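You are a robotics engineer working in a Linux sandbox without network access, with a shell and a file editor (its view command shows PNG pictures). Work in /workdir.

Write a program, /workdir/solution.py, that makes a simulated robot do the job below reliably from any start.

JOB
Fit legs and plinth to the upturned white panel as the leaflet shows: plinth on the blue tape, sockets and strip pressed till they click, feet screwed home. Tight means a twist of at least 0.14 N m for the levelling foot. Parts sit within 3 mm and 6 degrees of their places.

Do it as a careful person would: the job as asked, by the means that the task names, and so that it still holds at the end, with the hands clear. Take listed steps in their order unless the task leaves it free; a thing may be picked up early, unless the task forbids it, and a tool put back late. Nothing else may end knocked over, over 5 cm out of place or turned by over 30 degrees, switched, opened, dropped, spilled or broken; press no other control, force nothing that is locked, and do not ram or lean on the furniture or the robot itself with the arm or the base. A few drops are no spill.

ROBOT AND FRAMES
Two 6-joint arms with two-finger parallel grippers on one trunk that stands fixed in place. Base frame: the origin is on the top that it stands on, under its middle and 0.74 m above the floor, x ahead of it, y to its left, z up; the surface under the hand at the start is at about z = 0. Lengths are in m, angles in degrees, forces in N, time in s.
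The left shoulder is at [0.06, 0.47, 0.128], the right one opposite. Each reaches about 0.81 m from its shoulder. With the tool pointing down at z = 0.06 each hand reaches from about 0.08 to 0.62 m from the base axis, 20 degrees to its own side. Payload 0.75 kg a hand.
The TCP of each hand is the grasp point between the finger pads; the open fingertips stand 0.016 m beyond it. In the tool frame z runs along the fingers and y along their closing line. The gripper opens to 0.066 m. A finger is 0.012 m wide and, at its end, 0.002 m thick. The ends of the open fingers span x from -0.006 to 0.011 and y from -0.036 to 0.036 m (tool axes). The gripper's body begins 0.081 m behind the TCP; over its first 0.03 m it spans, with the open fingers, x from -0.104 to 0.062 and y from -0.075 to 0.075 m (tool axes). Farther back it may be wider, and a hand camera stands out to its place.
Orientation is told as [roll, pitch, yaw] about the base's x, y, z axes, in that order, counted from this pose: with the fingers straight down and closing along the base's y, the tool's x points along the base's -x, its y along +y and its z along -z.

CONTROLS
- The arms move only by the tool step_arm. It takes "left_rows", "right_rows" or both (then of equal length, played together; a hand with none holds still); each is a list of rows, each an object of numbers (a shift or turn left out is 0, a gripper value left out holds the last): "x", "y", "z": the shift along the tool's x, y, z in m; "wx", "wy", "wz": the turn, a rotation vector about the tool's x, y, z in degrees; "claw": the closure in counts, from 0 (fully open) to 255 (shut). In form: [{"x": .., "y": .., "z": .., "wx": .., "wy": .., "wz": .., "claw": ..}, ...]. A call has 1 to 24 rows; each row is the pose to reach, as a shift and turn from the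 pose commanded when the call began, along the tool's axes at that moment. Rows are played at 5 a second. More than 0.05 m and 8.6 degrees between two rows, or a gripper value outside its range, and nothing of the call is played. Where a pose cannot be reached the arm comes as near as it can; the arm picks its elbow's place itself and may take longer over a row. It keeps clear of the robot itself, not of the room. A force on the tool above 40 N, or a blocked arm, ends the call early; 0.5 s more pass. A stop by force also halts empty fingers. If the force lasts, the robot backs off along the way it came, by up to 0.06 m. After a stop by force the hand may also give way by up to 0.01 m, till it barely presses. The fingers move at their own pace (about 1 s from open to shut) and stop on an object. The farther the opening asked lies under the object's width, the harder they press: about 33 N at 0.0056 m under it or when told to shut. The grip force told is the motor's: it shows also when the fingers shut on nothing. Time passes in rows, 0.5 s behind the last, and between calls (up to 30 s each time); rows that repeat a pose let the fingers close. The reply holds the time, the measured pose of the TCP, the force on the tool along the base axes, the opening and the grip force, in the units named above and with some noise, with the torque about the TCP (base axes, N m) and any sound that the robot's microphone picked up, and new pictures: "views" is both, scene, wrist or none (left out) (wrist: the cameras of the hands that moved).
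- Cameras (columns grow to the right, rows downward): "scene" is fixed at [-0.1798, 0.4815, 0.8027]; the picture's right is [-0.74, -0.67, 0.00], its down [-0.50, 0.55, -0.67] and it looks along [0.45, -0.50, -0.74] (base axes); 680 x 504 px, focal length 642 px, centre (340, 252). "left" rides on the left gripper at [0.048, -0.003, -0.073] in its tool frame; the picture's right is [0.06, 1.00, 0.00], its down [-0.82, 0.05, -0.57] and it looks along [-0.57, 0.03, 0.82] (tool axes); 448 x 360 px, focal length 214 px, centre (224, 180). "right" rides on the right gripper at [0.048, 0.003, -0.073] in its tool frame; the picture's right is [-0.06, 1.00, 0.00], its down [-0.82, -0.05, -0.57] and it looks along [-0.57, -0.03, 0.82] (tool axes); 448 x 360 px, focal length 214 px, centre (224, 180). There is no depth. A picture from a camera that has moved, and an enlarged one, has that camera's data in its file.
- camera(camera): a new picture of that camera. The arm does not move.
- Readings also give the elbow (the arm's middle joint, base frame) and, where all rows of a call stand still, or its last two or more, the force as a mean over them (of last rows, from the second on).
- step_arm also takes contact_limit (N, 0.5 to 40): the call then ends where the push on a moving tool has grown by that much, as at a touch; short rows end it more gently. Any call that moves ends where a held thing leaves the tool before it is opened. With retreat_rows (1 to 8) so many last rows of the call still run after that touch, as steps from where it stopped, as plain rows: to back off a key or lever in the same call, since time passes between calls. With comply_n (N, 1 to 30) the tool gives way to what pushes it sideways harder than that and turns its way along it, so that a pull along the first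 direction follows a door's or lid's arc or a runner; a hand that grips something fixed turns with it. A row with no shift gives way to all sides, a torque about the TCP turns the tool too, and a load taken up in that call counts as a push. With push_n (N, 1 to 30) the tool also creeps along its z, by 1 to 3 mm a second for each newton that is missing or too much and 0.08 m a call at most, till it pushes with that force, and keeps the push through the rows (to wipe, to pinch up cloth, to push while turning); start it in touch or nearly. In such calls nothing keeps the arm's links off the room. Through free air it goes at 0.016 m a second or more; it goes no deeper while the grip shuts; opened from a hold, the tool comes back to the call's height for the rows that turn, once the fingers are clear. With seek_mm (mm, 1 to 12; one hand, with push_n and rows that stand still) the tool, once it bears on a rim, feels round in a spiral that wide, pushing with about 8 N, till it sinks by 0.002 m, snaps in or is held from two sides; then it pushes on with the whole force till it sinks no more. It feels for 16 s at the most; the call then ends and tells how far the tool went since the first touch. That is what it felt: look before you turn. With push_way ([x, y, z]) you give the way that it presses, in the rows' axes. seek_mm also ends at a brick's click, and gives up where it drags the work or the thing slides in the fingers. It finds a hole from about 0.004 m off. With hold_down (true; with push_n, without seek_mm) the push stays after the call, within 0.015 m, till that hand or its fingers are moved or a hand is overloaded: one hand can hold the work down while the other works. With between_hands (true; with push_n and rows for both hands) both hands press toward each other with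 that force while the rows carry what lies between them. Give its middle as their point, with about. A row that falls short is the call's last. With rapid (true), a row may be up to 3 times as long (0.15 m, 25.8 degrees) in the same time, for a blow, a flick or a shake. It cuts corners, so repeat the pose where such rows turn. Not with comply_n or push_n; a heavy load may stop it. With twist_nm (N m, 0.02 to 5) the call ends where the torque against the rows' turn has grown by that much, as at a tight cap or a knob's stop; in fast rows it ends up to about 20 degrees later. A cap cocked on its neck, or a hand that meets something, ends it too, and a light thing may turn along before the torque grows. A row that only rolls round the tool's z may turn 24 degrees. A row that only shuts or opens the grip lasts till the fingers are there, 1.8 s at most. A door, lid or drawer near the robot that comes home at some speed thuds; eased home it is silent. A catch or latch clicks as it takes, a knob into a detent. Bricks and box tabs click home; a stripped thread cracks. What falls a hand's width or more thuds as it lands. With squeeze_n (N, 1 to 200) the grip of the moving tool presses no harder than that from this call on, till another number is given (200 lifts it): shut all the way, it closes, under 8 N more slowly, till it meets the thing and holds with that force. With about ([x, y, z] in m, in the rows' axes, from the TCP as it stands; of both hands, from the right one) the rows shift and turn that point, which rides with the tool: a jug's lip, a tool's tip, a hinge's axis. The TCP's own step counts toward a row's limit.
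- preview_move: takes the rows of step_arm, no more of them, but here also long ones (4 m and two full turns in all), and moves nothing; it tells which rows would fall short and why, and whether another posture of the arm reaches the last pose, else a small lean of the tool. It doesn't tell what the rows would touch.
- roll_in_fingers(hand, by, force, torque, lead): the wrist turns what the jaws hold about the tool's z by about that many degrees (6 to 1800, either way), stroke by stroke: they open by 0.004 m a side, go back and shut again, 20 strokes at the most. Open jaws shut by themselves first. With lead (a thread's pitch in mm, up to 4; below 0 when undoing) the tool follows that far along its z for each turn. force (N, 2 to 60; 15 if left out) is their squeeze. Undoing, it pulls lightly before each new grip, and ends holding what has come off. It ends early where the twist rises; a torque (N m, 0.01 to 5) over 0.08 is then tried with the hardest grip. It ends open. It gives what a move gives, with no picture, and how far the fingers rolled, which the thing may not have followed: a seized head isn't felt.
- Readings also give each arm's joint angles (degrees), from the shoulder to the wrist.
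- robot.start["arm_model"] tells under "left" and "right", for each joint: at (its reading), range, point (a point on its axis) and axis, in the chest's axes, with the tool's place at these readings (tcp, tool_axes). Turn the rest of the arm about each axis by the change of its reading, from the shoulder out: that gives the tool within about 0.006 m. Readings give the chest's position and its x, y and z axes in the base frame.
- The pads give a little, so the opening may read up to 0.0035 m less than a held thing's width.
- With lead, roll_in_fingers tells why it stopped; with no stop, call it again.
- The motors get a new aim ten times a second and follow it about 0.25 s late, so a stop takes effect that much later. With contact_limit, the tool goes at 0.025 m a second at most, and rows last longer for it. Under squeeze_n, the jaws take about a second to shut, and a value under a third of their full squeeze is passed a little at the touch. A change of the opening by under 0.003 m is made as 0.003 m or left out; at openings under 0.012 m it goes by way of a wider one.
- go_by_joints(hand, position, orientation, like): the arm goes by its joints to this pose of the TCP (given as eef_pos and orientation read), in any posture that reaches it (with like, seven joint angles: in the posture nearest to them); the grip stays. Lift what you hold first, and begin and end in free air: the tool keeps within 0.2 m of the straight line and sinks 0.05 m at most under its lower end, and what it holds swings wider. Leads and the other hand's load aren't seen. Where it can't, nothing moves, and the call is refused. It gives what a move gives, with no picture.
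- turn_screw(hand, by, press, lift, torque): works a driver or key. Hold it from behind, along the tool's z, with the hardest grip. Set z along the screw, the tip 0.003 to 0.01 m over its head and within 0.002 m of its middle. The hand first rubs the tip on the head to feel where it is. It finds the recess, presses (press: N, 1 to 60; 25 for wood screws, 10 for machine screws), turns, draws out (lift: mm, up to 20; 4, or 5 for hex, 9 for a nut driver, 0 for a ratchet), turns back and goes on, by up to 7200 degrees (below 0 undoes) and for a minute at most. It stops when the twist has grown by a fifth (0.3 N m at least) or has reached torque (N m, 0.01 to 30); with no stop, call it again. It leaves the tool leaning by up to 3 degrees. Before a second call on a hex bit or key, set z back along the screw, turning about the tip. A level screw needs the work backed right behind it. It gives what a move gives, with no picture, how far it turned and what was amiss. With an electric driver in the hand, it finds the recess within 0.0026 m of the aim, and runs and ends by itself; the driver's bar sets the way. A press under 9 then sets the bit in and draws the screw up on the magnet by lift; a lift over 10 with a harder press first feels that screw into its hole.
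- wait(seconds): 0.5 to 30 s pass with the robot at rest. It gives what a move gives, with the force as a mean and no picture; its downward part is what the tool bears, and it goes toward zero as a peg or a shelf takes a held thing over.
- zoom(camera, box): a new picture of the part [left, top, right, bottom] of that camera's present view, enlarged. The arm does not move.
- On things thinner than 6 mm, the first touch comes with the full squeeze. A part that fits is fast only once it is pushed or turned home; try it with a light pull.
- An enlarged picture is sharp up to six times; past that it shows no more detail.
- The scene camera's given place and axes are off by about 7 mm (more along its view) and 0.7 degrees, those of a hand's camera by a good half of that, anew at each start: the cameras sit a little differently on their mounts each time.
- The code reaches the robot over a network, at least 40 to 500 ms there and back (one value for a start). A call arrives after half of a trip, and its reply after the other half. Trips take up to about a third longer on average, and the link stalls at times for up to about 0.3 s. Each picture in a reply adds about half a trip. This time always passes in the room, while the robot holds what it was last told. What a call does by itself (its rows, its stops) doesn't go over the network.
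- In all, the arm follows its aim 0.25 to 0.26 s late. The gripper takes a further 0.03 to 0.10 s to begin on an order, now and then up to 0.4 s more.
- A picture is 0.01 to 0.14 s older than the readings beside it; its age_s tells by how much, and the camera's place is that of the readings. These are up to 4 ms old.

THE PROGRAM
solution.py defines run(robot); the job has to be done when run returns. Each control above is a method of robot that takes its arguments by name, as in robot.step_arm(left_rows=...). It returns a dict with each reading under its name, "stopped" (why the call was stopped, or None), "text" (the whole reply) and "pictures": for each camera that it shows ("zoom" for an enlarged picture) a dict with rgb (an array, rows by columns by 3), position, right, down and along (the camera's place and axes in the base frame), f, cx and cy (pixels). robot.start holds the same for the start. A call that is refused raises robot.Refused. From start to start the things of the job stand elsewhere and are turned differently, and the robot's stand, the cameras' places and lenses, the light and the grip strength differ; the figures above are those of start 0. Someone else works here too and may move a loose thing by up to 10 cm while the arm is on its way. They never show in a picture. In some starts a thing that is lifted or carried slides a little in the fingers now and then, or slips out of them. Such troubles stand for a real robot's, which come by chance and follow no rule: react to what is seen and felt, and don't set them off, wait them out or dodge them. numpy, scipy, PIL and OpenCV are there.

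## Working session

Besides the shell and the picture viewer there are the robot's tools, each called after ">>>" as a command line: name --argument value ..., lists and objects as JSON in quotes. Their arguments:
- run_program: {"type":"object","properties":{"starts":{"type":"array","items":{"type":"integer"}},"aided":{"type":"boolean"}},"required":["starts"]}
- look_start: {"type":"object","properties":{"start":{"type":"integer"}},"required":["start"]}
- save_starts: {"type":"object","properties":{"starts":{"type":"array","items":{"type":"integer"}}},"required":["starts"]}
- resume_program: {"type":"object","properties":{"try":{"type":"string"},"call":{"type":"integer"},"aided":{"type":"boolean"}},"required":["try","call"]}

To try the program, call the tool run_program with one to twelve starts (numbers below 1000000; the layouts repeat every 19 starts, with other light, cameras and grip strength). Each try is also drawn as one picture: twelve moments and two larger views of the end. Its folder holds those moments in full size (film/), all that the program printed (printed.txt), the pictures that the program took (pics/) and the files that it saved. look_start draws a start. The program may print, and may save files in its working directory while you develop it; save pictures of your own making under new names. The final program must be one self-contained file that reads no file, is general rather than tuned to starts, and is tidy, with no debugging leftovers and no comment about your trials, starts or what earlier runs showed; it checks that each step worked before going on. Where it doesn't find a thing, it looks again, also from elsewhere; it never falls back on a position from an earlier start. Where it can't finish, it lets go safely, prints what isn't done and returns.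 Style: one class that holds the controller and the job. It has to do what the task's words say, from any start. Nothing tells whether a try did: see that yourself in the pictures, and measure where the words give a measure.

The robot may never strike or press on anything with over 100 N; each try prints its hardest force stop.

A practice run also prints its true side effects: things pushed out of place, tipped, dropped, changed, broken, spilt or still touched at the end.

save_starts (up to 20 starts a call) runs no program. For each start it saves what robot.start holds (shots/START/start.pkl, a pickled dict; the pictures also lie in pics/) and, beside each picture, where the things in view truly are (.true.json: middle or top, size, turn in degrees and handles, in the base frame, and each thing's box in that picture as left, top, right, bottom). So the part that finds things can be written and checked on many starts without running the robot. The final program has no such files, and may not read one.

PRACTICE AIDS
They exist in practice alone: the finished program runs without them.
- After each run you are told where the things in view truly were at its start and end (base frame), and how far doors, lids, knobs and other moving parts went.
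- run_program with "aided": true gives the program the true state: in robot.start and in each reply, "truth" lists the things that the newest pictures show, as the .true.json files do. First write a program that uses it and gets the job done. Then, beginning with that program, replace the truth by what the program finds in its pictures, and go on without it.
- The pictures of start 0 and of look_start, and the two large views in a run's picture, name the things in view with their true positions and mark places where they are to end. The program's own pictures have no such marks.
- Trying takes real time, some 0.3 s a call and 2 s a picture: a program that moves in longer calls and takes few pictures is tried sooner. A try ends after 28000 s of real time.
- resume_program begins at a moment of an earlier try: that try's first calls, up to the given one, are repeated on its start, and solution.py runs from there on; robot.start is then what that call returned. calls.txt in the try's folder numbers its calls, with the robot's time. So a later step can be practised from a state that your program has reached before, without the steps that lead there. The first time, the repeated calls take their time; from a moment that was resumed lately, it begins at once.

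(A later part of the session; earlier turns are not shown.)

```bash
cd /workdir && cat src/f_0move.py src/f_1cal.py
```

```text
    def call(self, control, **arguments):
        """Uses a control, and returns why it was stopped, if it was."""
        self.reply = getattr(self.robot, control)(**arguments)
        self.read(self.reply)
        self.clicked |= any(sound in line for line in self.reply["text"].splitlines()
                            if line.startswith("heard") for sound in ("snap", "click"))
        return self.reply["stopped"]

    # ------------------------------------------------------------ moving

    def jump(self, arm, q):
        """Goes to joint angles outright, after which the pose that rows count from is known."""
        arm.aim = q - friction(arm, q)[0]
        T = forward(arm, arm.aim)
        angles = Rotation.from_matrix(T[:3, :3] @ FLIP).as_euler("xyz", degrees=True)
        self.call("go_by_joints", hand=arm.name, position=T[:3, 3].tolist(), orientation=angles.tolist(),
                  like=np.insert(arm.aim * arm.signs / DEG, 2, 0).tolist())

    def play(self, arm, aims, opening=None, **options):
        """Plays joint aims as rows, split where they are too far apart."""
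        steps, last = [], arm.aim
        for aim in aims:
            step = diff(forward(arm, last), forward(arm, aim))
            count = int(max(np.linalg.norm(step[:3]) / 0.046, np.linalg.norm(step[3:]) / (8.2 * DEG))) + 1
            steps += list(np.linspace(last, aim, count + 1)[1:])
            last = aim
        claw = {} if opening is None else {"claw": 255 * float(np.clip(1 - opening / FULL_OPENING, 0, 1))}
        while steps:
            start, batch = forward(arm, arm.aim), steps[:24]
            batch = batch[:1 + sum(np.abs(aim - arm.aim).max() < 150 * DEG for aim in batch[1:])]
            rows = [diff(start, forward(arm, aim)) / [1, 1, 1, DEG, DEG, DEG] for aim in batch]
            rows = [dict(zip(("x", "y", "z", "wx", "wy", "wz"), row.tolist()), **claw) for row in rows]
            arm.aim, steps = batch[-1], steps[len(batch):]
            stop = self.call("step_arm", **{arm.name + "_rows": rows}, **options)
            if stop:
                self.jump(arm, arm.q)
            if arm.load and arm.width < arm.grip - 4 * MM:
                self.forget(arm.load)
                part, arm.load = arm.load, None
                raise Failure("the %s slipped out of the fingers" % part.kind.name)
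            if stop:
                return stop
        return None

    def follow(self, arm, path, opening=None, **options):
        """Moves through joint angles, leading each joint by its friction, and then lets it rest."""
        path = np.array(path)
        sag, band = friction(arm, path)
        lead = band * np.clip(np.diff(np.vstack([arm.q, path]), axis=0) * len(path) / (0.2 * DEG), -1, 1)
        aims = path - sag + lead
        return self.play(arm, [*aims, aims[-1], aims[-1] - lead[-1]], opening, **options)

    def tool(self, arm):
        return tool_at(arm, arm.q)

    def glide(self, arm, goal, opening=None, pace=12 * MM, **options):
        """Moves the tool in a straight line, slowing toward its end."""
        start = self.tool(arm)
        step = diff(start, goal)
        count = int(max(np.linalg.norm(step[:3]) / pace, np.linalg.norm(step[3:]) / (6 * DEG)) * 1.5) + 1
        shares = 1 - np.linspace(1, 0, count + 1)[1:] ** 1.5
        path = joints_for(arm, np.array([bump(start, share * step) for share in shares]))
        if not np.isfinite(path).all() or np.abs(np.diff(np.vstack([arm.q, path]), axis=0)).max() > 1:
            raise Failure("a pose is out of the %s arm's reach" % arm.name)
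        return self.follow(arm, path, opening, **options)

    def align(self, arm, goal, point, tolerance, reach=0.02, sinking=False):
        """Nudges the tool till a point on it, and things within reach of that, are on their goal.

        Every joint that moves scatters a little while the others stick, so as few as possible move.
        If sinking, the shoulder's turn that follows is reckoned in. Returns the miss that is left.
        """
        weights = np.array([1, 1, 1 if sinking else 0.5, 0.04, 0.04, reach])
        free = [1] if sinking else []
        choices = [list(joints) for n in range(1, 5)
                   for joints in combinations(sorted(set(range(6)) - set(free)), n)]
        for attempt in range(9):
            now = self.tool(arm) @ pose(point)
            error = weights * np.kron(np.eye(2), now[:3, :3]).dot(diff(now, goal @ pose(point)))
            J = jacobian(arm, arm.q + arm.offset)
            J[:3] += np.cross(J[3:].T, now[:3, :3] @ point).T
            J *= weights[:, None]

            def outcome(joints):
                turns = np.linalg.lstsq(J[:, joints + free], error, rcond=None)[0]
                left = ((error - J[:, joints + free] @ turns) ** 2).sum()
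                return left + ((J[:, joints] * 0.05 * DEG) ** 2).sum(), joints, turns[:len(joints)]

            miss = np.sqrt(outcome([])[0])
            if miss < tolerance * MM * (1 + 0.1 * attempt) or attempt == 8:
                return miss
            _, joints, turns = min(map(outcome, choices), key=lambda result: result[0])
            self.nudge(arm, joints, turns)

    def nudge(self, arm, joints, turns):
        """Turns some joints a little, and learns from that how far they must be led."""
        start, (sag, band), way = arm.q, friction(arm, arm.q), (turns > 0).astype(int)
        rest = start - sag
        rest[joints] += turns
        push = rest.copy()
        push[joints] += np.sign(turns) * (band[joints] + arm.lead[way, joints])
        self.play(arm, [push, push, rest])
        gone = (arm.q - start)[joints] * np.sign(turns)
        arm.lead[way, joints] += np.clip(0.4 * (np.abs(turns) - gone), -0.1 * DEG, 0.1 * DEG)
        arm.lead[way, joints] += 0.04 * DEG * (gone < 0.03 * DEG)

    def sink(self, arm, distance):
        """Lowers the tool by the shoulder alone, on an arc from which it cannot stray."""
        start, (sag, band), shoulder = arm.q, friction(arm, arm.q), np.eye(6)[1]
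        turn = -distance / jacobian(arm, start)[2, 1]
        aims = [start - sag + shoulder * (np.sign(turn) * (band + 0.2 * DEG) + share * turn)
                for share in np.r_[np.linspace(0, 1, 2 + int(min(abs(distance) / (2 * MM), 5))), 1, 1]]
        return self.play(arm, aims + [start - sag + shoulder * turn])

    def route(self, arm, goal, maps):
        """Joint angles along a clear way to a goal: up by the shoulder, across, and down again."""
        points = HAND + HAND_SLIDE * FULL_OPENING
        close = HAND + HAND_SLIDE * arm.width
        if arm.load:
            close = np.vstack([close, apply(inv(arm.grasp), arm.load.kind.skin)])
            points = close

        def line(a, b):
            step = diff(forward(arm, a), forward(arm, b))
            count = max(np.linalg.norm(step[:3]) / 0.01, np.abs(b - a).max() / (2 * DEG))
            return np.linspace(a, b, int(count) + 2)

        def clear(a, b, level, surface):
            return headroom(maps[level], apply(tool_at(arm, line(a, b)), surface)).min() > 0

        def rises(q):
            raised = [q - np.eye(6)[1] * angle * DEG for angle in (0, 2, 4, 7, 10, 14, 19, 25)]
            return [up for up in raised if clear(up, up, 3, points)]

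        def length(way):
            return sum(np.abs((b - a) * [2, 4, 2, 1, 1, 0.7]).max() for a, b in zip(way, way[1:]))

        rng = np.random.default_rng(0)
        vias = [joints_for(arm, tool_pose(rng.uniform((0.15, -0.4, 0.18), (0.4, 0.4, 0.33)),
                                          rng.uniform(-180, 180))) for _ in range(80)]
        vias = [q for q in vias if np.isfinite(strain(arm, q))]
        ends = list(product(rises(arm.q), rises(goal)))
        ways = sorted(([arm.q, a, b, goal] for a, b in ends), key=length)
        ways += sorted(([arm.q, a, via, b, goal] for a, b in ends[::3] for via in vias), key=length)[:300]
        for way in ways:
            if all(clear(a, b, 3, points) for a, b in zip(way[1:-2], way[2:-1])):
                fine = np.vstack([line(a, b)[1:] for a, b in zip(way, way[1:]) if (a != b).any()])
                return np.vstack([fine[3:-4:4], fine[-4::2][:2], goal])
        raise Failure("the %s arm has no clear way" % arm.name)

    def travel(self, arm, goal, opening=None, above=0.0):
        """Takes a hand through free air to a tool pose, or as far above it as the shoulder lifts it."""
        target = joints_for(arm, goal)
        if not np.isfinite(target).all():
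            raise Failure("a pose is out of the %s arm's reach" % arm.name)
        target[1] += above / jacobian(arm, target)[2, 1]
        return self.follow(arm, self.route(arm, target, self.maps(arm.load)), opening)

    def maps(self, without=None):
        things = self.furniture + [part for part in self.parts if part is not without]
        return height_maps(things + [make_part(PANEL, self.panel)])

    # ------------------------------------------------------------ pictures and calibration

    def make_view(self, arm, picture):
        axes = Rotation.from_matrix(np.c_[picture["right"], picture["down"], picture["along"]])
        camera = pose(picture["position"], axes.as_matrix())
        view = Record(arm=arm, q=inverse(arm, camera @ inv(arm.given_mount)), width=arm.width,
                      f=picture["f"], centre=np.array([picture["cx"], picture["cy"]]) - 0.5)
        develop(view, picture["rgb"])
        self.pose_view(view)
        view.clear = finger_mask(view)
        return view

    @staticmethod
    def pose_view(view):
        view.tool = tool_at(view.arm, view.q)
        view.T = view.tool @ view.arm.mount

    def find_fingers(self, arm, views):
        """Places the camera on the hand by the fingers, which are dark in all its pictures."""
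        still = Record(**vars(views[0]))
        still.T, still.clear = arm.given_mount, np.ones_like(still.clear)
        still.light = np.percentile([view.light for view in views], 70, axis=0).astype(np.float32)
        outline, light = finger_outline(still.width), np.log(still.light.max(2) + 0.02) / 2
        points, normals = outline.edges[:, :3], outline.edges[:, 6:9]
        shifts = pose(np.array(list(product(np.arange(-15, 15.1, 1.25), repeat=3))) * MM)
        outside, inside = (sample(light, project(still, apply(shifts, points + d * normals))[0])
                           for d in (1.2 * MM, -1.2 * MM))
        shift = shifts[np.clip(outside - inside, -0.6, 0.6).sum(1).argmax()]
        found = fit([still], outline, shift, spread(3, 0.3), (1.5, 1, 0.7))
        arm.mount = arm.seen_mount = inv(found.T) @ arm.given_mount
        for view in views:
            self.pose_view(view)
            view.clear = finger_mask(view)
        arm.colours = colour_scale(views)

    def find_panel(self, views):
        """The panel's rough pose, and its edges in each picture that shows it well."""
        rims = [np.array([(x * (132 + d), y * (110 + d) + 9, 0) for t in np.linspace(-0.95, 0.95, 10)
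                          for x, y in ((t, 1), (t, -1), (1, t), (-1, t))]) * MM for d in (-40, -6, 6)]
        points, signs = np.vstack(rims), np.repeat([0.5, 1, -1], len(rims[0]))
        poses = pose((0.32, 0, PANEL_TOP)) @ planar_steps(0.15, 0.015, range(0, 180, 8))
        rough = poses[sum(agreement(view, "white", points, signs, poses) for view in views).argmax()]
        poses = rough @ planar_steps(0.045, 0.005, range(-10, 11, 2))
        turn = pose((0, 18 * MM, 0), rot(2, np.pi))
        sightings = ([], [])
        for view in views:
            scores = agreement(view, "white", points, signs, poses)
            if scores.max() > 30:
                for found, T in zip(sightings, (poses[scores.argmax()], poses[scores.argmax()] @ turn)):
                    found.append((view, fit([view], PANEL, T, spread(10, 3), (8, 6, 4, 3, 2))))
        best = int(np.argmax([sum(f.support * f.seen for _, f in found) for found in sightings]))
        return (rough, rough @ turn)[best], [find_edges(view, PANEL, found.T, 2 * MM, ())
                                            for view, found in sightings[best] if found.support > 0.5]

    def adjust(self, matches, blur):
        """Joint offsets, camera mounts, arm bases and the panel's pose that best explain the matched edges."""
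        panel, arms = self.panel, list(self.arms.values())
        scale = np.r_[np.full(6, 2 * DEG), spread(0.7, 0.4), spread(3, 0.4)]

        def misses(x):
            self.panel = bump(panel, np.r_[x[:2] * MM, 0, 0, 0, x[2] * DEG])
            for arm, own in zip(arms, x[3:].reshape(2, -1) * scale):
                arm.errors, arm.offset, arm.mount = own, own[:6], bump(arm.seen_mount, own[6:12])
                arm.base = bump(pose(arm.shoulder), own[12:]) @ pose(-arm.shoulder)
            result = [x[3:]]
            for m in matches:
                self.pose_view(m.view)
                pixels = project(m.view, apply(self.panel, m.points))[0]
                miss = ((m.found - pixels) * m.across).sum(1) / blur
                result.append(0.3 * np.sign(miss) * np.sqrt(m.weight * np.log1p(miss ** 2)))
            return np.concatenate(result)

        now = np.concatenate([np.zeros(3)] + [arm.errors / scale for arm in arms])
        misses(least_squares(misses, now, max_nfev=12).x)

    def calibrate(self, views):
        """Works out from the pictures of the panel where the hands truly are."""
        for arm in self.arms.values():
            self.find_fingers(arm, [view for view in views if view.arm is arm])
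        self.panel, matches = self.find_panel(views)
        if any(sum(m.view.arm is arm for m in matches) < 3 for arm in self.arms.values()):
            return False
        for blur in (8, 2):
            self.adjust(matches, blur)
        for reach in (3, 1.5):
            for view in views:
                self.pose_view(view)
            matches = [find_edges(view, PANEL, self.panel, reach * MM, ()) for view in views]
            self.adjust([m for m in matches if m], reach / 2)
        for view in views:
            self.pose_view(view)
        return fit(views, PANEL, self.panel, spread(1, 0.2), (1.5,)).support > 0.45
```

```bash
cd /workdir && cat src/f_2search.py src/f_3plan.py src/f_4pick.py
```

```text
    # ------------------------------------------------------------ finding the parts

    def look(self, arm, box=None):
        """A new picture from a hand's camera, or of a part of its view."""
        if box is None:
            return self.make_view(arm, self.robot.camera(camera=arm.name)["pictures"][arm.name])
        return self.make_view(arm, self.robot.zoom(camera=arm.name, box=box)["pictures"]["zoom"])

    def first_look(self):
        """Pictures of the whole table from both hands, which calibrate them and show the parts."""
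        views = []
        for arm in self.arms.values():
            self.jump(arm, inverse(arm, rest_pose(arm)))
        for arm in self.arms.values():
            for x, y, z, yaw, pitch, roll in SURVEY:
                self.jump(arm, inverse(arm, tool_pose((x, y * arm.side, z), yaw * arm.side, pitch, roll * arm.side)))
                self.call("wait", seconds=0.5)
                views.append(self.look(arm))
            self.jump(arm, inverse(arm, rest_pose(arm)))
        if not self.calibrate(views):
            raise Failure("the panel was not found")
        self.search(views, *TABLE)

    def forget(self, part):
        self.parts = [other for other in self.parts if other is not part]

    def search(self, views, low, high):
        """Adds the missing parts that the pictures show between two corners of the table."""
        grid = gather(views, low, high)
        if not self.furniture:
            self.furniture = find_furniture(grid, self.panel) + self.robot_body()
            bare = cv2.erode(np.uint8(grid.votes["table"][0] > 0.2), np.ones((19, 19)))
            self.bare_spots = grid.cells[::5, ::5][bare[::5, ::5] > 0]
        free = grid.seen > 0.05
        for thing in self.furniture:
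            if thing.kind.corners[:, 2].max() > 2 * TRAY_TOP:
                free &= np.isinf(top_height(thing.kind, thing.T, grid.cells, 12 * MM))
        for kind in KINDS:
            missing = kind.count - sum(part.kind is kind for part in self.parts)
            if missing == 0:
                continue
            guesses = (make_part(kind, T) for T in propose(grid, kind, free))
            guesses = (guess for guess in guesses if not any(overlap(guess, part) for part in self.parts))
            others = [(part.kind, part.T) for part in self.parts]
            found = [examine(views, kind, guess.T, others) for guess in islice(guesses, 8 + 5 * missing)]
            for part in sorted(found, key=lambda part: -part.merit):
                if missing and part.merit > 0.4 and not any(overlap(part, other) for other in self.parts):
                    self.parts.append(part)
                    missing -= 1
            self.found=found #DEV

    def robot_body(self):
        """The trunk's pole and the arms' bases."""
        blocks = [lathe([(62, 0), (62, 600)], (20, 0), 8)]
        blocks += [lathe([(105, 0), (105, 20), (70, 170)], arm.shoulder[:2] / MM, 8)
                   for arm in self.arms.values()]
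        return [make_part(solid([block], step=999), np.eye(4)) for block in blocks]

    # ------------------------------------------------------------ planning

    def stopovers(self, kind, maps):
        """Resting poses on free, flat spots where a part can be set down to be taken anew."""
        on_panel = apply(self.panel, box(range(-100, 101, 20), range(-100, 101, 20), (0,)) * MM)
        spots = np.vstack([on_panel, np.c_[self.bare_spots, 0 * self.bare_spots[:, 0]]])
        spots = spots[np.abs(headroom(maps[3], spots) + MARGINS[3] * MM) < MM]
        chosen = []
        for spot in spots[np.argsort(np.linalg.norm((spots - self.panel[:3, 3]) * [1, 1, 0], axis=1))]:
            if len(chosen) < 16 and all(np.linalg.norm(spot - other) > 0.035 for other in chosen):
                chosen.append(spot)
        yaw, poses = np.arctan2(self.panel[1, 0], self.panel[0, 0]), []
        for rest in kind.rests:
            turns = np.arange(0, 360 / turns_alike(kind, rest), 30) * DEG + yaw
            for spot, turn in product(chosen, turns):
                T = pose(spot, rot(2, turn)) @ rest
                points = apply(T, kind.skin)
                level = abs(points[:, 2].min() - spot[2]) < MM
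                points[:, 2] = spot[2] + MARGINS[1] * MM
                if level and np.abs(headroom(maps[1], points)).max() < MM:
                    poses.append(T)
        return np.array(poses).reshape(-1, 4, 4)

    def moves_for(self, part, slots, detour):
        """The first moves that take a part to one of the slots, by way of stopovers if detour."""
        kind, maps, arms = part.kind, self.maps(part), list(self.arms.values())
        targets = np.vstack([self.panel @ slot.place @ kind.symmetries for slot in slots])
        owners = [slot for slot in slots for _ in kind.symmetries]
        costs = np.array([grasp_costs(arm, kind, targets, slots[0].depth + HOVER, maps) for arm in arms])
        if detour:
            stops = self.stopovers(kind, maps)
            there = np.array([grasp_costs(arm, kind, stops, LIFT, maps) for arm in arms])
            onward = costs.min(1)
            for _ in range(3):
                remaining = (there + onward[:, None]).min((0, 2))[:, None] + DETOUR_COST
                onward = np.minimum(onward, (there + remaining).min(1))
            costs = np.hstack([costs, there + remaining])
            targets, owners = np.vstack([targets, stops]), owners + [None] * len(stops)
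        costs += 4 * np.linalg.norm(targets[:, :2, 3] - part.T[:2, 3], axis=1)[:, None]
        costs = costs + np.array([grasp_costs(arm, kind, part.T[None], LIFT, maps) for arm in arms])
        return [Record(cost=costs[a, t, g], arm=arms[a], part=part, grasp=kind.grasps[g], width=kind.widths[g],
                       target=targets[t], slot=owners[t], turn=kind.symmetries[t % len(kind.symmetries)])
                for a, t, g in zip(*np.unravel_index(np.argsort(costs, axis=None)[:3], costs.shape))
                if np.isfinite(costs[a, t, g])]

    def next_move(self, slots):
        """The cheapest move toward filling one of the slots."""
        parts = [part for part in self.parts if part.kind is slots[0].kind and not part.slot]
        moves = [move for part in parts for move in self.moves_for(part, slots, False)]
        if not any(move.cost < DETOUR_COST for move in moves):
            moves = [move for part in parts for move in self.moves_for(part, slots, True)]
        return min(moves, key=lambda move: move.cost, default=None)

    # ------------------------------------------------------------ handling

    def neighbours(self, part):
        """The other parts that could hide some of this one."""
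        return [(other.kind, other.T) for other in self.parts if other is not part
                and np.linalg.norm(other.T[:3, 3] - part.T[:3, 3]) < 0.08 + part.kind.radius + other.kind.radius]

    def open_to(self, arm, opening, **options):
        self.play(arm, [arm.aim] * 2, opening, **options)

    def pick(self, move):
        """Looks at a part from above it, takes it, and lifts it."""
        arm, part = move.arm, move.part
        self.travel(arm, backed(part.T @ move.grasp, 40 * MM), move.width + 2 * PLAY)
        found = examine([self.look(arm)], part.kind, part.T, self.neighbours(part), (4, 2.5, 1.5, 1), 12)
        self.note("pick look", merit=found.merit, moved=diff(part.T, found.T)) #DEV
        if found.merit < 0.35:
            self.forget(part)
            raise Failure("the %s is not where it was" % part.kind.name)
        part.T = found.T
        hold = part.T @ move.grasp
        self.glide(arm, backed(hold, 15 * MM), move.width + PLAY)
        self.align(arm, backed(hold, 15 * MM), PINCH, 2.5)
        self.glide(arm, hold, pace=6 * MM)
        self.align(arm, hold, PINCH, 1)
        self.open_to(arm, 0, squeeze_n=200)
        self.note("gripped", width=arm.width, miss=diff(hold, self.tool(arm))) #DEV
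        if not -5 * MM < arm.width - move.width < 3 * MM:
            self.release(arm, move.width)
            self.forget(part)
            raise Failure("the fingers missed the %s" % part.kind.name)
        arm.load, arm.grip = part, arm.width
        arm.grasp = arm.taken = inv(part.T) @ self.tool(arm)
        self.glide(arm, lifted(self.tool(arm), LIFT), pace=8 * MM)

    def release(self, arm, width):
        """Opens the fingers a little and draws them back."""
        arm.load = None
        self.open_to(arm, width + PLAY)
        self.glide(arm, backed(self.tool(arm), 40 * MM))

    def held(self, arm):
        """Where the part in a hand is."""
        return self.tool(arm) @ inv(arm.grasp)

    def set_down(self, arm, target):
        """Lays the held part on a free spot."""
        part = arm.load
        self.travel(arm, lifted(target, HOVER) @ arm.grasp)
        self.check_grasp(arm, self.look(arm))
        self.glide(arm, lifted(target, 4 * MM) @ arm.grasp, pace=6 * MM)
        self.align(arm, lifted(target, 4 * MM) @ arm.grasp, PINCH, 1.5)
        self.sink(arm, self.held(arm)[2, 3] - target[2, 3] + 2 * MM)
        part.T = pose((self.held(arm) - target)[:3, 3] * [1, 1, 0]) @ target
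        self.release(arm, arm.grip)

    def check_grasp(self, arm, view):
        """Measures how the part sits in the fingers, which is as it was taken unless it has slid."""
        part, pivot = arm.load, arm.taken @ pose(PINCH)
        firm, slid = (best_fit([view], part.kind, view.tool @ inv(arm.taken), moved_spread(pivot, sigma), reaches)
                      for sigma, reaches in ((spread((1, 0.5, 0.7), (0.4, 0.25, 0.7)), (2, 1.2, 0.8)),
                                             (spread((3, 0.5, 3), (0.7, 5, 1)), (4, 3, 2, 1.2, 0.8))))
        self.note("grasp", firm=firm.support, n=firm.seen, d=diff(arm.taken, inv(firm.T) @ view.tool), slid=slid.support, e=diff(arm.taken, inv(slid.T) @ view.tool)) #DEV
        part.T = slid.T if slid.support > firm.support + 0.12 else firm.T
        arm.grasp = inv(part.T) @ view.tool
        if part.T is slid.T:
            arm.taken = arm.grasp
        view.items = [(part.kind, part.T)] #DEV
```

```bash
cd /workdir && cat src/f_5fit.py src/f_6job.py src/x_dev.py src/y_exp.py
```

```text
    # ------------------------------------------------------------ fitting

    def filling(self, slot):
        """The part that sits in a slot, if any."""
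        return next((part for part in self.parts if part.slot is slot), None)

    def assembly(self):
        """The panel with the sockets fitted so far, as one solid."""
        return union([(PANEL, np.eye(4))] + [(SOCKET, slot.place) for slot in SOCKETS if self.filling(slot)])

    def shift_panel(self, T):
        """Takes over where the panel lies on the table, with everything on it."""
        flat = lifted(upright(T), PANEL_TOP - T[2, 3])
        for part in self.parts:
            if part.slot:
                part.T = flat @ inv(self.panel) @ part.T
        self.panel = flat

    def check_panel(self, view, sigma, reaches):
        """Measures where the panel has slid to."""
        others = [(part.kind, part.T) for part in self.parts if not (part.slot and part.kind is SOCKET)]
        found = fit([view], self.assembly(), self.panel, sigma, reaches, others)
        self.note("panel", support=found.support, n=found.seen, off=diff(self.panel, found.T)) #DEV
        view.items = getattr(view, "items", []) + [(self.assembly(), found.T)] #DEV
        if found.seen > 40 and found.support < 0.3:
            raise Failure("the panel is not where it was")
        self.shift_panel(found.T)

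    def sight(self, move, sigma, reaches):
        """Measures the held part, the panel and the host in one picture; returns where the part is to end."""
        view, slot = self.look(move.arm), move.slot
        self.check_grasp(move.arm, view)
        self.check_panel(view, sigma, reaches)
        base = self.panel
        if slot.host:
            host = self.filling(slot.host)
            found = best_fit([view], host.kind, host.T, slot.host.slack, (2, 1.2, 0.8), self.neighbours(host), 4)
            if found.support > 0.4:
                host.T = found.T
            base = host.T @ inv(slot.host.place)
            view.items.append((host.kind, found.T)) #DEV
            self.note("host", support=found.support, n=found.seen, off=diff(self.panel @ lifted(slot.place, slot.depth), base @ lifted(slot.place, slot.depth))) #DEV
        return lifted(upright(base @ lifted(slot.place, slot.depth)), -slot.depth) @ move.turn

    def height(self, arm, target):
        """How far the held part is above where it is to end."""
        return self.held(arm)[2, 3] - target[2, 3]

    def enter(self, move, target):
        """Starts the held part into its place; if it meets a rim, looks again and tries beside it."""
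        arm, slot = move.arm, move.slot
        self.glide(arm, lifted(target, slot.depth + 5 * MM) @ arm.grasp, pace=8 * MM)
        for shift in TRIALS:
            target = self.sight(move, spread(0.7, 0.15), (2, 1.5, 1))
            mouth = lifted(target, slot.depth) @ pose(1.4 * slot.play * np.r_[shift, 0])
            self.align(arm, mouth @ arm.grasp, inv(arm.grasp)[:3, 3], 0.2 + 0.25 * slot.play / MM,
                       slot.kind.lever, True)
            self.rep("hover", arm, target) #DEV
            for depth in (4 * MM, 7 * MM):
                self.sink(arm, self.height(arm, mouth) + depth)
                self.rep("sunk", arm, target) #DEV
                if self.height(arm, mouth) < -3 * MM:
                    return lifted(mouth, -slot.depth)
            self.sink(arm, -5 * MM)
        raise Failure("the %s does not go in" % slot.kind.name)

    def hang(self, move, target):
        """Lowers the plinth outside the collars, leans it on their tongues, and starts its runners on them."""
        arm = move.arm

        def at(along, inward, height):
            return target @ pose(np.array([along, inward, height]) * MM) @ arm.grasp

        self.glide(arm, at(0, -3, 54), pace=8 * MM)
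        for along, _ in TRIALS[::2]:
            target = self.sight(move, spread(0.7, 0.15), (2, 1.5, 1))
            self.align(arm, at(2 * along, -3, 54), PINCH, 0.8, PLINTH.lever)
            for inward, height in ((-3, 32), (1.5, 31), (1.5, 10)):
                self.glide(arm, at(2 * along, inward, height), pace=4 * MM)
                self.rep("hang", arm, target) #DEV
            if self.height(arm, target) < 16 * MM:
                return target
            for inward, height in ((-3, 32), (-3, 54)):
                self.glide(arm, at(0, inward, height), pace=6 * MM)
        raise Failure("the plinth does not go on the collars")

    def bear_down(self, arm, force):
        """Holds the tool where it is, and adds the joint deflections that push straight down."""
        aim = arm.q - friction(arm, arm.q)[0] - force * jacobian(arm, arm.q)[2] / STIFFNESS
        return self.play(arm, np.linspace(arm.aim, aim, 4)[1:])

    def click(self, arm):
        """Presses ever harder till a click is heard; returns whether one was."""
        for force in range(12, 37, 4):
            stop = self.bear_down(arm, force)
            self.rep("press %d" % force, arm, arm.load.T) #DEV
            if self.clicked or stop or arm.force[2] > 34:
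                break
        self.bear_down(arm, 0)
        return self.clicked

    def stroke_range(self, arm, target):
        """The angles about a foot's axis through which the hand is free to turn."""
        angles = np.arange(-144, 145, 8) * DEG
        tools = target @ pose(R=rot(2, -angles)) @ arm.grasp
        q, upper = joints_for(arm, tools), apply(tools, (HAND + HAND_SLIDE * FULL_OPENING)[HAND[:, 2] < -20 * MM])
        free = (np.isfinite(strain(arm, q)) & (np.abs(q[:, 5] - arm.q[5] - angles) < 1)
                & (headroom(self.maps(arm.load)[2], upper).min(1) > 0))
        low = angles[(angles < 0) & ~free].max(initial=-152 * DEG) + 8 * DEG
        high = angles[(angles > 0) & ~free].min(initial=152 * DEG) - 8 * DEG
        low = max(low, min(-72 * DEG, high - 144 * DEG))
        return low, min(high, low + 144 * DEG)

    def tighten(self, arm):
        """Winds the wrist up against a hard grip; returns whether the foot holds that twist."""
        self.open_to(arm, 0, squeeze_n=200)
        for _ in range(5):
            self.play(arm, [np.r_[arm.aim[:5], arm.q[5] + 1.25 * TWIST / STIFFNESS[5]]] * 2)
            self.note("tighten", lag=float((arm.aim - arm.q)[5] / DEG), M=self.reply[arm.name + "_torque"][2]) #DEV
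            if (arm.aim - arm.q)[5] * STIFFNESS[5] > TWIST:
                return True
        return False

    def screw(self, arm, target):
        """Turns a foot home stroke by stroke, in a grip so light that it slips once the foot is seated."""
        low, high = self.stroke_range(arm, target)
        angle, turned, height = 0.0, 0.0, min(self.height(arm, target), THREAD)
        arm.load = None

        def swing(first, last, drop, **options):
            shares = np.linspace(0, 1, int(abs(last - first) / (8 * DEG)) + 2)[1:]
            turns = pose(np.outer(height - drop * shares, UP), rot(2, -first - (last - first) * shares))
            self.follow(arm, joints_for(arm, target @ turns @ arm.grasp), **options)

        while high - low > 20 * DEG and turned < 2.5 * THREAD / PITCH * 2 * np.pi:
            drop = min(PITCH * (high - angle) / (2 * np.pi), height)
            self.open_to(arm, 0, squeeze_n=12)
            if abs(arm.width - arm.grip) > 4 * MM:
                break
            swing(angle, high, drop)
            turned, height = turned + high - angle, height - drop
            self.rep("turned %d lag %.2f" % (turned / DEG, (arm.aim - arm.q)[5] / DEG), arm, target) #DEV
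            if (arm.aim - arm.q)[5] * STIFFNESS[5] > 0.4 * TWIST and self.tighten(arm):
                return True
            self.open_to(arm, arm.grip + PLAY)
            swing(high, low, 0)
            angle = low
        return False

    def install(self, move):
        """Fits the held part to its slot, lets go, and looks whether it sits there."""
        arm, part, slot = move.arm, move.part, move.slot
        self.travel(arm, lifted(move.target, slot.depth + HOVER) @ arm.grasp, above=0.05)
        target = self.sight(move, spread((3, 3, 0.5), (0.1, 0.1, 1)), (6, 4, 2.5, 1.5, 1))
        self.clicked = False
        target = self.hang(move, target) if part.kind is PLINTH else self.enter(move, target)
        if part.kind is FOOT:
            done = self.screw(arm, target)
        else:
            self.glide(arm, lifted(target, -2 * MM) @ arm.grasp, pace=5 * MM)
            self.rep("down", arm, target) #DEV
            part.T = target #DEV
            done = self.click(arm) if part.kind is SOCKET or part.kind is STRIP else self.height(arm, target) < 2.5 * MM
        self.release(arm, arm.grip)
        part.T, part.slot = target @ inv(move.turn), slot
        view = self.look(arm)
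        self.check_panel(view, spread((2, 2, 0.5), (0.1, 0.1, 0.7)), (4, 2.5, 1.5, 1))
        found = best_fit([view], part.kind, part.T, 4 * slot.slack, (3, 2, 1.2, 0.8), self.neighbours(part), 4)
        view.items.append((part.kind, found.T)) #DEV
        self.note("sits", done=done, support=found.support, n=found.seen, off=diff(self.panel @ slot.place, found.T)) #DEV
        if not done:
            raise Failure("the %s is not home" % part.kind.name)
        part.T = found.T

    # ------------------------------------------------------------ the job

    def park(self, arm):
        if np.linalg.norm(diff(self.tool(arm), rest_pose(arm))[:3]) > 0.03:
            self.travel(arm, rest_pose(arm))

    def advance(self, slots):
        """Makes one move toward filling the slots."""
        move = self.next_move(slots)
        if move is None:
            raise Failure("no %s can be reached" % slots[0].kind.name)
        self.note("MOVE " + move.part.kind.name, cost=float(move.cost), arm=move.arm.name, at=move.part.T[:3, 3] * 1000, to=move.target[:3, 3] * 1000, stop=move.slot is None) #DEV
        for arm in self.arms.values():
            if arm is not move.arm:
                self.park(arm)
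        self.pick(move)
        if move.slot:
            self.install(move)
        else:
            self.set_down(move.arm, move.target)
        self.checkpoint() #DEV


import pickle, base64, zlib, traceback, time, io
np.set_printoptions(precision=1, suppress=True, linewidth=200)
U = np.array([1e3, 1e3, 1e3, 1 / DEG, 1 / DEG, 1 / DEG])
SHARED = {k.name: k for k in KINDS}
SHARED.update({"slot%d_%d" % (i, j): s for i, st in enumerate(STEPS) for j, s in enumerate(st)}, panel=PANEL)


def dumps(x):
    f = io.BytesIO(); p = pickle.Pickler(f); ids = {id(v): k for k, v in SHARED.items()}
    p.persistent_id = lambda o: ids.get(id(o)); p.dump(x); return f.getvalue()


def loads(b):
    u = pickle.Unpickler(io.BytesIO(b)); u.persistent_load = SHARED.get; return u.load()


class Counter:
    def __init__(s, robot, n):
        s._r, s.n, s.start, s.Refused = robot, n, robot.start, robot.Refused

    def __getattr__(s, name):
        def f(**k):
            s.n += 1
            return getattr(s._r, name)(**k)
        return f


class Dev(Assembler):
    def __init__(s, robot, state=None):
        if state:
            s.__dict__.update(loads(zlib.decompress(base64.b64decode(state))))
            s.robot = Counter(robot, s.n)
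            s.__dict__.setdefault("clicked", False)
            if "left_eef_pos" in robot.start: s.read(robot.start)
        else:
            Assembler.__init__(s, Counter(robot, 0))
        s.log, s.views, s.reply, s.truth = [], [], robot.start, {}

    def note(s, what, **k):
        out = []
        for a, v in k.items():
            if isinstance(v, np.ndarray): v = v * U if v.shape == (6,) else v
            elif isinstance(v, float): v = round(v * 1000, 1) if a in ("width", "h", "gap") else round(v, 2)
            out.append("%s=%s" % (a, v))
        with open("notes.txt", "a") as f: print("[%d %.0fs] %s" % (s.robot.n, s.reply.get("time", 0), what), *out, file=f)

    def call(s, control, **k):
        stop = Assembler.call(s, control, **k); r = s.reply
        extra = [l for l in r["text"].split("\n") if not l.startswith(("left_", "right_", "time", "chest", "left joints", "right joints"))]
        if stop or extra: s.note(control, stop=stop, text=extra)
        s.log.append((s.robot.n, control, k, {a: v for a, v in r.items() if a not in ("pictures", "text")}, {h: (a.q, a.aim) for h, a in s.arms.items()}))
        return stop

    def make_view(s, arm, picture):
        v = Assembler.make_view(s, arm, picture); v.rgb = picture["rgb"]; v.n = s.robot.n
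        v.state = (getattr(s, "panel", None), [(p.kind, p.T, p.slot) for p in s.parts], arm.load and arm.load.kind, arm.grasp)
        s.views.append(v); return v

    def align(s, arm, goal, point, tol, *a, **k):
        n = s.robot.n
        miss = Assembler.align(s, arm, goal, point, tol, *a, **k)
        if tol < 1: s.note("align", miss=float(miss * 1000), nudges=s.robot.n - n)
        return miss

    def rep(s, w, arm, target):
        s.note(w, at=diff(target, s.held(arm)), F=arm.force, width=arm.width)

    def checkpoint(s):
        s.n = s.robot.n
        d = {k: v for k, v in s.__dict__.items() if k not in ("robot", "log", "views", "reply", "truth", "found")}
        open("state_%04d.pkl" % s.n, "wb").write(dumps(d)); s.note("checkpoint")

    def save(s):
        for v in s.views: v.smooth = v.light = v.tones = None
        open("log.pkl", "wb").write(dumps((s.log, s.views)))


def run(robot):
    s = Dev(robot, globals().get("STATE"))
    try:
        experiment(s)
    except Exception:
        print(traceback.format_exc())
    s.save()


def experiment(s):
    if s.panel is None:
        s.first_look(); s.note("parts", n=len(s.parts), p=" ".join("%s %.2f" % (p.kind.name, p.merit) for p in s.parts)); s.checkpoint()
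    for step in STEPS:
        for tries in range(10):
            slots = [x for x in step if not s.filling(x)]
            if not slots: break
            s.advance(slots)
```

View /workdir/start0/pics/000_scene.png

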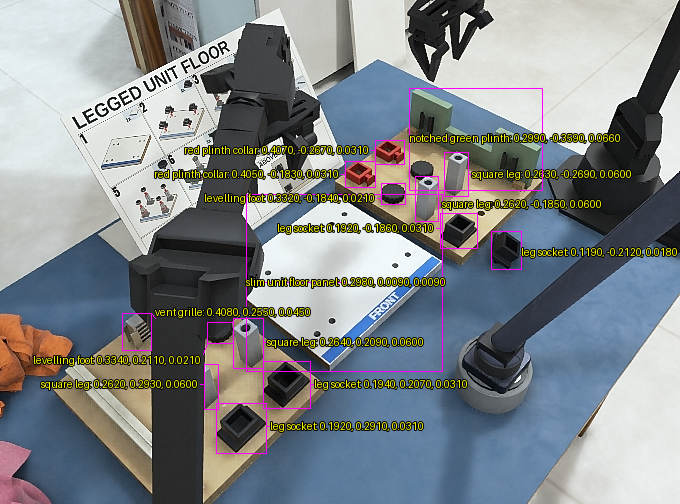

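```bash
cd /workdir && ls runs | tail -12; ls runs/021_start1 runs/021_start4; cat tmp/ed.py tmp/dl.py tmp/v.py; grep -n "MOVE foot" runs/021_start*/notes.txt
```

```text
015_start18
015_start2
016_start1
016_start18
016_start2
017_start2
018_start1
019_start2
020_start2
021_start1
021_start18
021_start4
runs/021_start1:
calls.txt
film
film.png
log.pkl
notes.txt
pics
printed.txt
solution.py
state_0082.pkl
state_0105.pkl
state_0134.pkl
state_0156.pkl
state_0184.pkl
state_0201.pkl
state_0218.pkl
state_0238.pkl
state_0260.pkl
state_0283.pkl
state_0302.pkl
state_0359.pkl
state_0422.pkl
state_0477.pkl

runs/021_start4:
calls.txt
film
film.png
log.pkl
notes.txt
pics
printed.txt
solution.py
state_0082.pkl
state_0102.pkl
state_0125.pkl
state_0146.pkl
state_0160.pkl
state_0179.pkl
state_0199.pkl
state_0218.pkl
state_0236.pkl
state_0258.pkl
state_0279.pkl
state_0299.pkl
state_0347.pkl
state_0408.pkl
def sub(f,a,b):
    f='/workdir/src/'+f
    s=open(f).read(); assert s.count(a)==1,(f,a,s.count(a)); open(f,'w').write(s.replace(a,b))
exec(open('/workdir/tmp/lib.py').read())
exec(open('/workdir/src/x_dev.py').read())
def load(run):
    log,views=loads(open(f'/workdir/runs/{run}/log.pkl','rb').read())
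    for v in views: develop(v,v.rgb)
    return log,views
def state(run,n=None):
    f=sorted(glob.glob(f'/workdir/runs/{run}/state_*.pkl'))[-1] if n is None else f'/workdir/runs/{run}/state_{n:04d}.pkl'
    A=Assembler.__new__(Assembler); A.__dict__.update(loads(open(f,'rb').read())); A.note=lambda *a,**k:None; return A
def shown(v,scale=1,gamma=1,r=None):
    items=getattr(v,'items',None)
    if items is None: items=[(k,T) for k,T,s in v.state[1]]+([(PANEL,v.state[0])] if v.state[0] is not None else [])
    im=draw(v,items,scale,gamma,r or int(8+3*scale)); cv2.putText(im,str(v.n),(4,16),0,0.6,(255,255,0),2); return im
exec(open('tmp/dl.py').read())
run=sys.argv[1]; log,views=load(run); ns=[int(a) for a in sys.argv[3:]]; sc=float(sys.argv[2])
vs=[v for v in views if v.n in ns]
tile([shown(v,sc,0.7) for v in vs],min(len(vs),2 if sc>1.2 else 3))
runs/021_start1/notes.txt:175:[302 508s] MOVE foot cost=0.5 arm=right at=[ 372.9 -241.8   22.3] to=[ 399.5 -120.4  101. ] stop=False
runs/021_start1/notes.txt:205:[359 654s] MOVE foot cost=1.01 arm=right at=[ 370.1 -326.1   23.1] to=[ 220.5 -126.7  101. ] stop=False
runs/021_start1/notes.txt:235:[422 806s] MOVE foot cost=1.2 arm=left at=[372.7 269.6  21.6] to=[215.2  14.6 101. ] stop=False
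runs/021_start1/notes.txt:263:[477 937s] MOVE foot cost=4.64 arm=left at=[374.1 131.7  13.9] to=[394.8  19.6 101. ] stop=False
runs/021_start4/notes.txt:171:[299 553s] MOVE foot cost=0.42 arm=right at=[ 380.5 -243.7   21.8] to=[ 414.5 -145.2  101. ] stop=False
runs/021_start4/notes.txt:195:[347 684s] MOVE foot cost=0.7 arm=left at=[382.  177.4  21.4] to=[278.8  38.  101. ] stop=False
runs/021_start4/notes.txt:225:[408 843s] MOVE foot cost=0.86 arm=right at=[ 379.6 -327.8   22.4] to=[ 273.9 -142.2  101. ] stop=False
```

```bash
cd /workdir && awk '/MOVE foot/{f=1} f' runs/021_start4/notes.txt | cut -c1-190 | grep -E "MOVE|turned|tighten|panel|sits|step_arm"
```

```text
[299 553s] MOVE foot cost=0.42 arm=right at=[ 380.5 -243.7   21.8] to=[ 414.5 -145.2  101. ] stop=False
[307 571s] panel support=0.68 n=99 off=[ 0.2 -0.2  0.   0.  -0.  -0. ]
[309 575s] panel support=0.85 n=68 off=[ 0.1 -0.2 -0.   0.   0.  -0. ]
[314 585s] turned 72 lag 0.08 at=[  0.4   0.5   9.2   0.1  -0.2 -71.8] F=[2.3 2.5 0.8] width=40.0
[318 598s] turned 216 lag 0.10 at=[ -1.2   1.1   7.7  -0.1   0.1 -71.7] F=[-3.4 -3.2 -0.1] width=40.7
[322 611s] turned 360 lag 0.23 at=[  0.    0.7   4.4   0.    0.1 -71.7] F=[ 0.1 -0.4  0.3] width=40.5
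[326 625s] turned 504 lag 0.00 at=[ -0.1   1.1   5.2   0.    0.1 -71.9] F=[-1.7 -1.2  0.5] width=40.5
[330 638s] turned 648 lag 0.08 at=[ -0.3   1.1   4.6   0.2  -0.1 -71.8] F=[-1.8 -2.1  0.4] width=40.3
[334 651s] turned 792 lag 0.09 at=[  0.1   0.8   2.   -0.    0.1 -71.9] F=[-1.8 -0.7 -0.2] width=40.3
[338 665s] turned 936 lag 0.32 at=[ -0.1   1.    0.1   0.1   0.  -71.6] F=[0.3 0.3 0.4] width=40.5
[342 678s] turned 1080 lag 1.08 at=[ -1.4  -0.4  -0.2  -0.1  -0.2 -70.8] F=[-4.2 -2.3  0.9] width=40.5
[344 680s] tighten lag=1.62 M=0.31
[347 684s] panel support=0.85 n=77 off=[ 0.1  0.1  0.1  0.  -0.  -0.1]
[347 684s] sits done=True support=0.66 n=117 off=[-0.2  0.   0.2 -0.2 -0.1  0. ]
[347 684s] MOVE foot cost=0.7 arm=left at=[382.  177.4  21.4] to=[278.8  38.  101. ] stop=False
[356 705s] panel support=0.8 n=288 off=[ 0.7  0.2  0.2 -0.   0.  -0. ]
[358 709s] panel support=0.84 n=234 off=[-0.8 -0.1  0.1 -0.   0.  -0. ]
[365 721s] turned 72 lag 0.17 at=[ -0.8  -0.7   8.8   0.1   0.1 -72. ] F=[ 1.9 -5.   2.9] width=40.0
[369 734s] turned 216 lag 0.16 at=[ -1.4  -0.6   7.4  -0.1   0.2 -72. ] F=[-2.1  2.4 -0.5] width=40.7
[373 748s] turned 360 lag 0.25 at=[ -0.2  -1.    5.1  -0.1   0.3 -71.8] F=[ 0.3 -2.2  0.1] width=40.7
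[377 761s] turned 504 lag 0.19 at=[ -0.9  -0.8   5.1  -0.2   0.1 -71.9] F=[ 1.3 -4.4  0.9] width=40.3
[381 775s] turned 648 lag -0.12 at=[ -0.5  -1.    2.6  -0.4   0.1 -72. ] F=[ 1.6 -5.1  2.7] width=40.3
[385 789s] turned 792 lag 0.27 at=[ -0.9  -1.3   3.8  -0.2  -0.2 -71.8] F=[-0.4 -1.5  2.5] width=40.0
[389 802s] turned 936 lag 0.10 at=[ -0.6  -1.5   2.   -0.1   0.1 -72.1] F=[-0.1 -1.9  0.9] width=40.1
[393 816s] turned 1080 lag 0.68 at=[ -0.3  -0.7  -0.1  -0.2   0.1 -71.3] F=[ 0.6 -2.4 -0.7] width=40.1
[395 818s] tighten lag=1.01 M=0.25
[396 819s] tighten lag=1.3 M=0.24
[397 820s] tighten lag=1.15 M=0.22
[398 822s] tighten lag=1.25 M=0.23
[399 823s] tighten lag=1.11 M=0.27
[403 837s] turned 1224 lag 1.17 at=[ -0.6  -1.5   1.6  -0.   -0.  -71. ] F=[-2.2  1.9 -1.2] width=39.8
[405 839s] tighten lag=1.45 M=0.29
[408 843s] panel support=0.83 n=145 off=[ 0.4 -0.   0.2 -0.   0.  -0. ]
[408 843s] sits done=True support=0.66 n=126 off=[0.  0.2 0.4 0.  0.  0. ]
[408 843s] MOVE foot cost=0.86 arm=right at=[ 379.6 -327.8   22.4] to=[ 273.9 -142.2  101. ] stop=False
[418 866s] panel support=0.81 n=304 off=[-0.2 -0.5  0.3 -0.  -0.  -0.1]
[420 870s] panel support=0.85 n=191 off=[ 0.2  0.2  0.3  0.  -0.  -0. ]
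[424 879s] turned 72 lag 0.15 at=[  1.5   0.4   9.   -0.1  -0.1 -71.9] F=[ 0.1  1.6 -0.7] width=39.8
[428 892s] turned 216 lag 0.19 at=[ -0.2   1.    7.3   0.    0.2 -71.8] F=[0.5 1.9 0. ] width=40.0
[432 905s] turned 360 lag 0.45 at=[  0.6   0.6   5.8  -0.1   0.  -71.6] F=[1.5 3.6 1.7] width=40.0
[436 919s] turned 504 lag 0.14 at=[ -0.2   1.5   4.6  -0.1  -0.  -71.7] F=[1.1 3.7 0.2] width=39.8
[440 933s] turned 648 lag 0.38 at=[  0.9   1.1   3.6  -0.   -0.1 -71.5] F=[2.9 6.3 2.9] width=39.8
[444 946s] turned 792 lag 0.35 at=[  0.3   0.9   3.2   0.1  -0.  -71.6] F=[-0.3  0.7  0.5] width=39.8
[448 959s] turned 936 lag 0.10 at=[ -0.2   1.6   2.5   0.2  -0.  -71.7] F=[-0.6  0.1  0.5] width=39.2
[452 972s] turned 1080 lag 0.86 at=[  0.5   1.3   0.5   0.1  -0.  -71.1] F=[ 0.   1.1 -0.4] width=40.0
[454 974s] tighten lag=0.78 M=0.2
[455 976s] tighten lag=1.05 M=0.19
[456 977s] tighten lag=0.91 M=0.14
[457 978s] tighten lag=0.97 M=0.24
[458 979s] tighten lag=0.97 M=0.2
[462 990s] step_arm stop=stopped in row 8 (right hand): the held thing left the tool; the commanded pose is now the measured one text=['stopped in row 8 (right hand): the held thing left the
[463 991s] turned 1224 lag 0.07 at=[-0.8 -3.6  2.3 -0.3  0.2 17.7] F=[-0.2 -2.4  1.7] width=21.4
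[468 1005s] step_arm stop=stopped in row 6 (right hand): the held thing left the tool; the commanded pose is now the measured one text=['stopped in row 6 (right hand): the held thing left th
[469 1006s] turned 1368 lag 0.10 at=[ 1.8 -3.5  1.3 -0.5 -0.3 34.5] F=[ 0.6 -0.7  0.3] width=7.2
[474 1020s] step_arm stop=stopped in row 6 (right hand): the held thing left the tool; the commanded pose is now the measured one text=['stopped in row 6 (right hand): the held thing left th
[475 1021s] turned 1512 lag 0.03 at=[ 0.6 -2.6  2.6 -0.2 -0.3 29.9] F=[-1.  -2.6  0.1] width=0.0
[482 1037s] panel support=0.28 n=139 off=[ 0.3 -0.6 -0.  -0.  -0.  -0.1]
```

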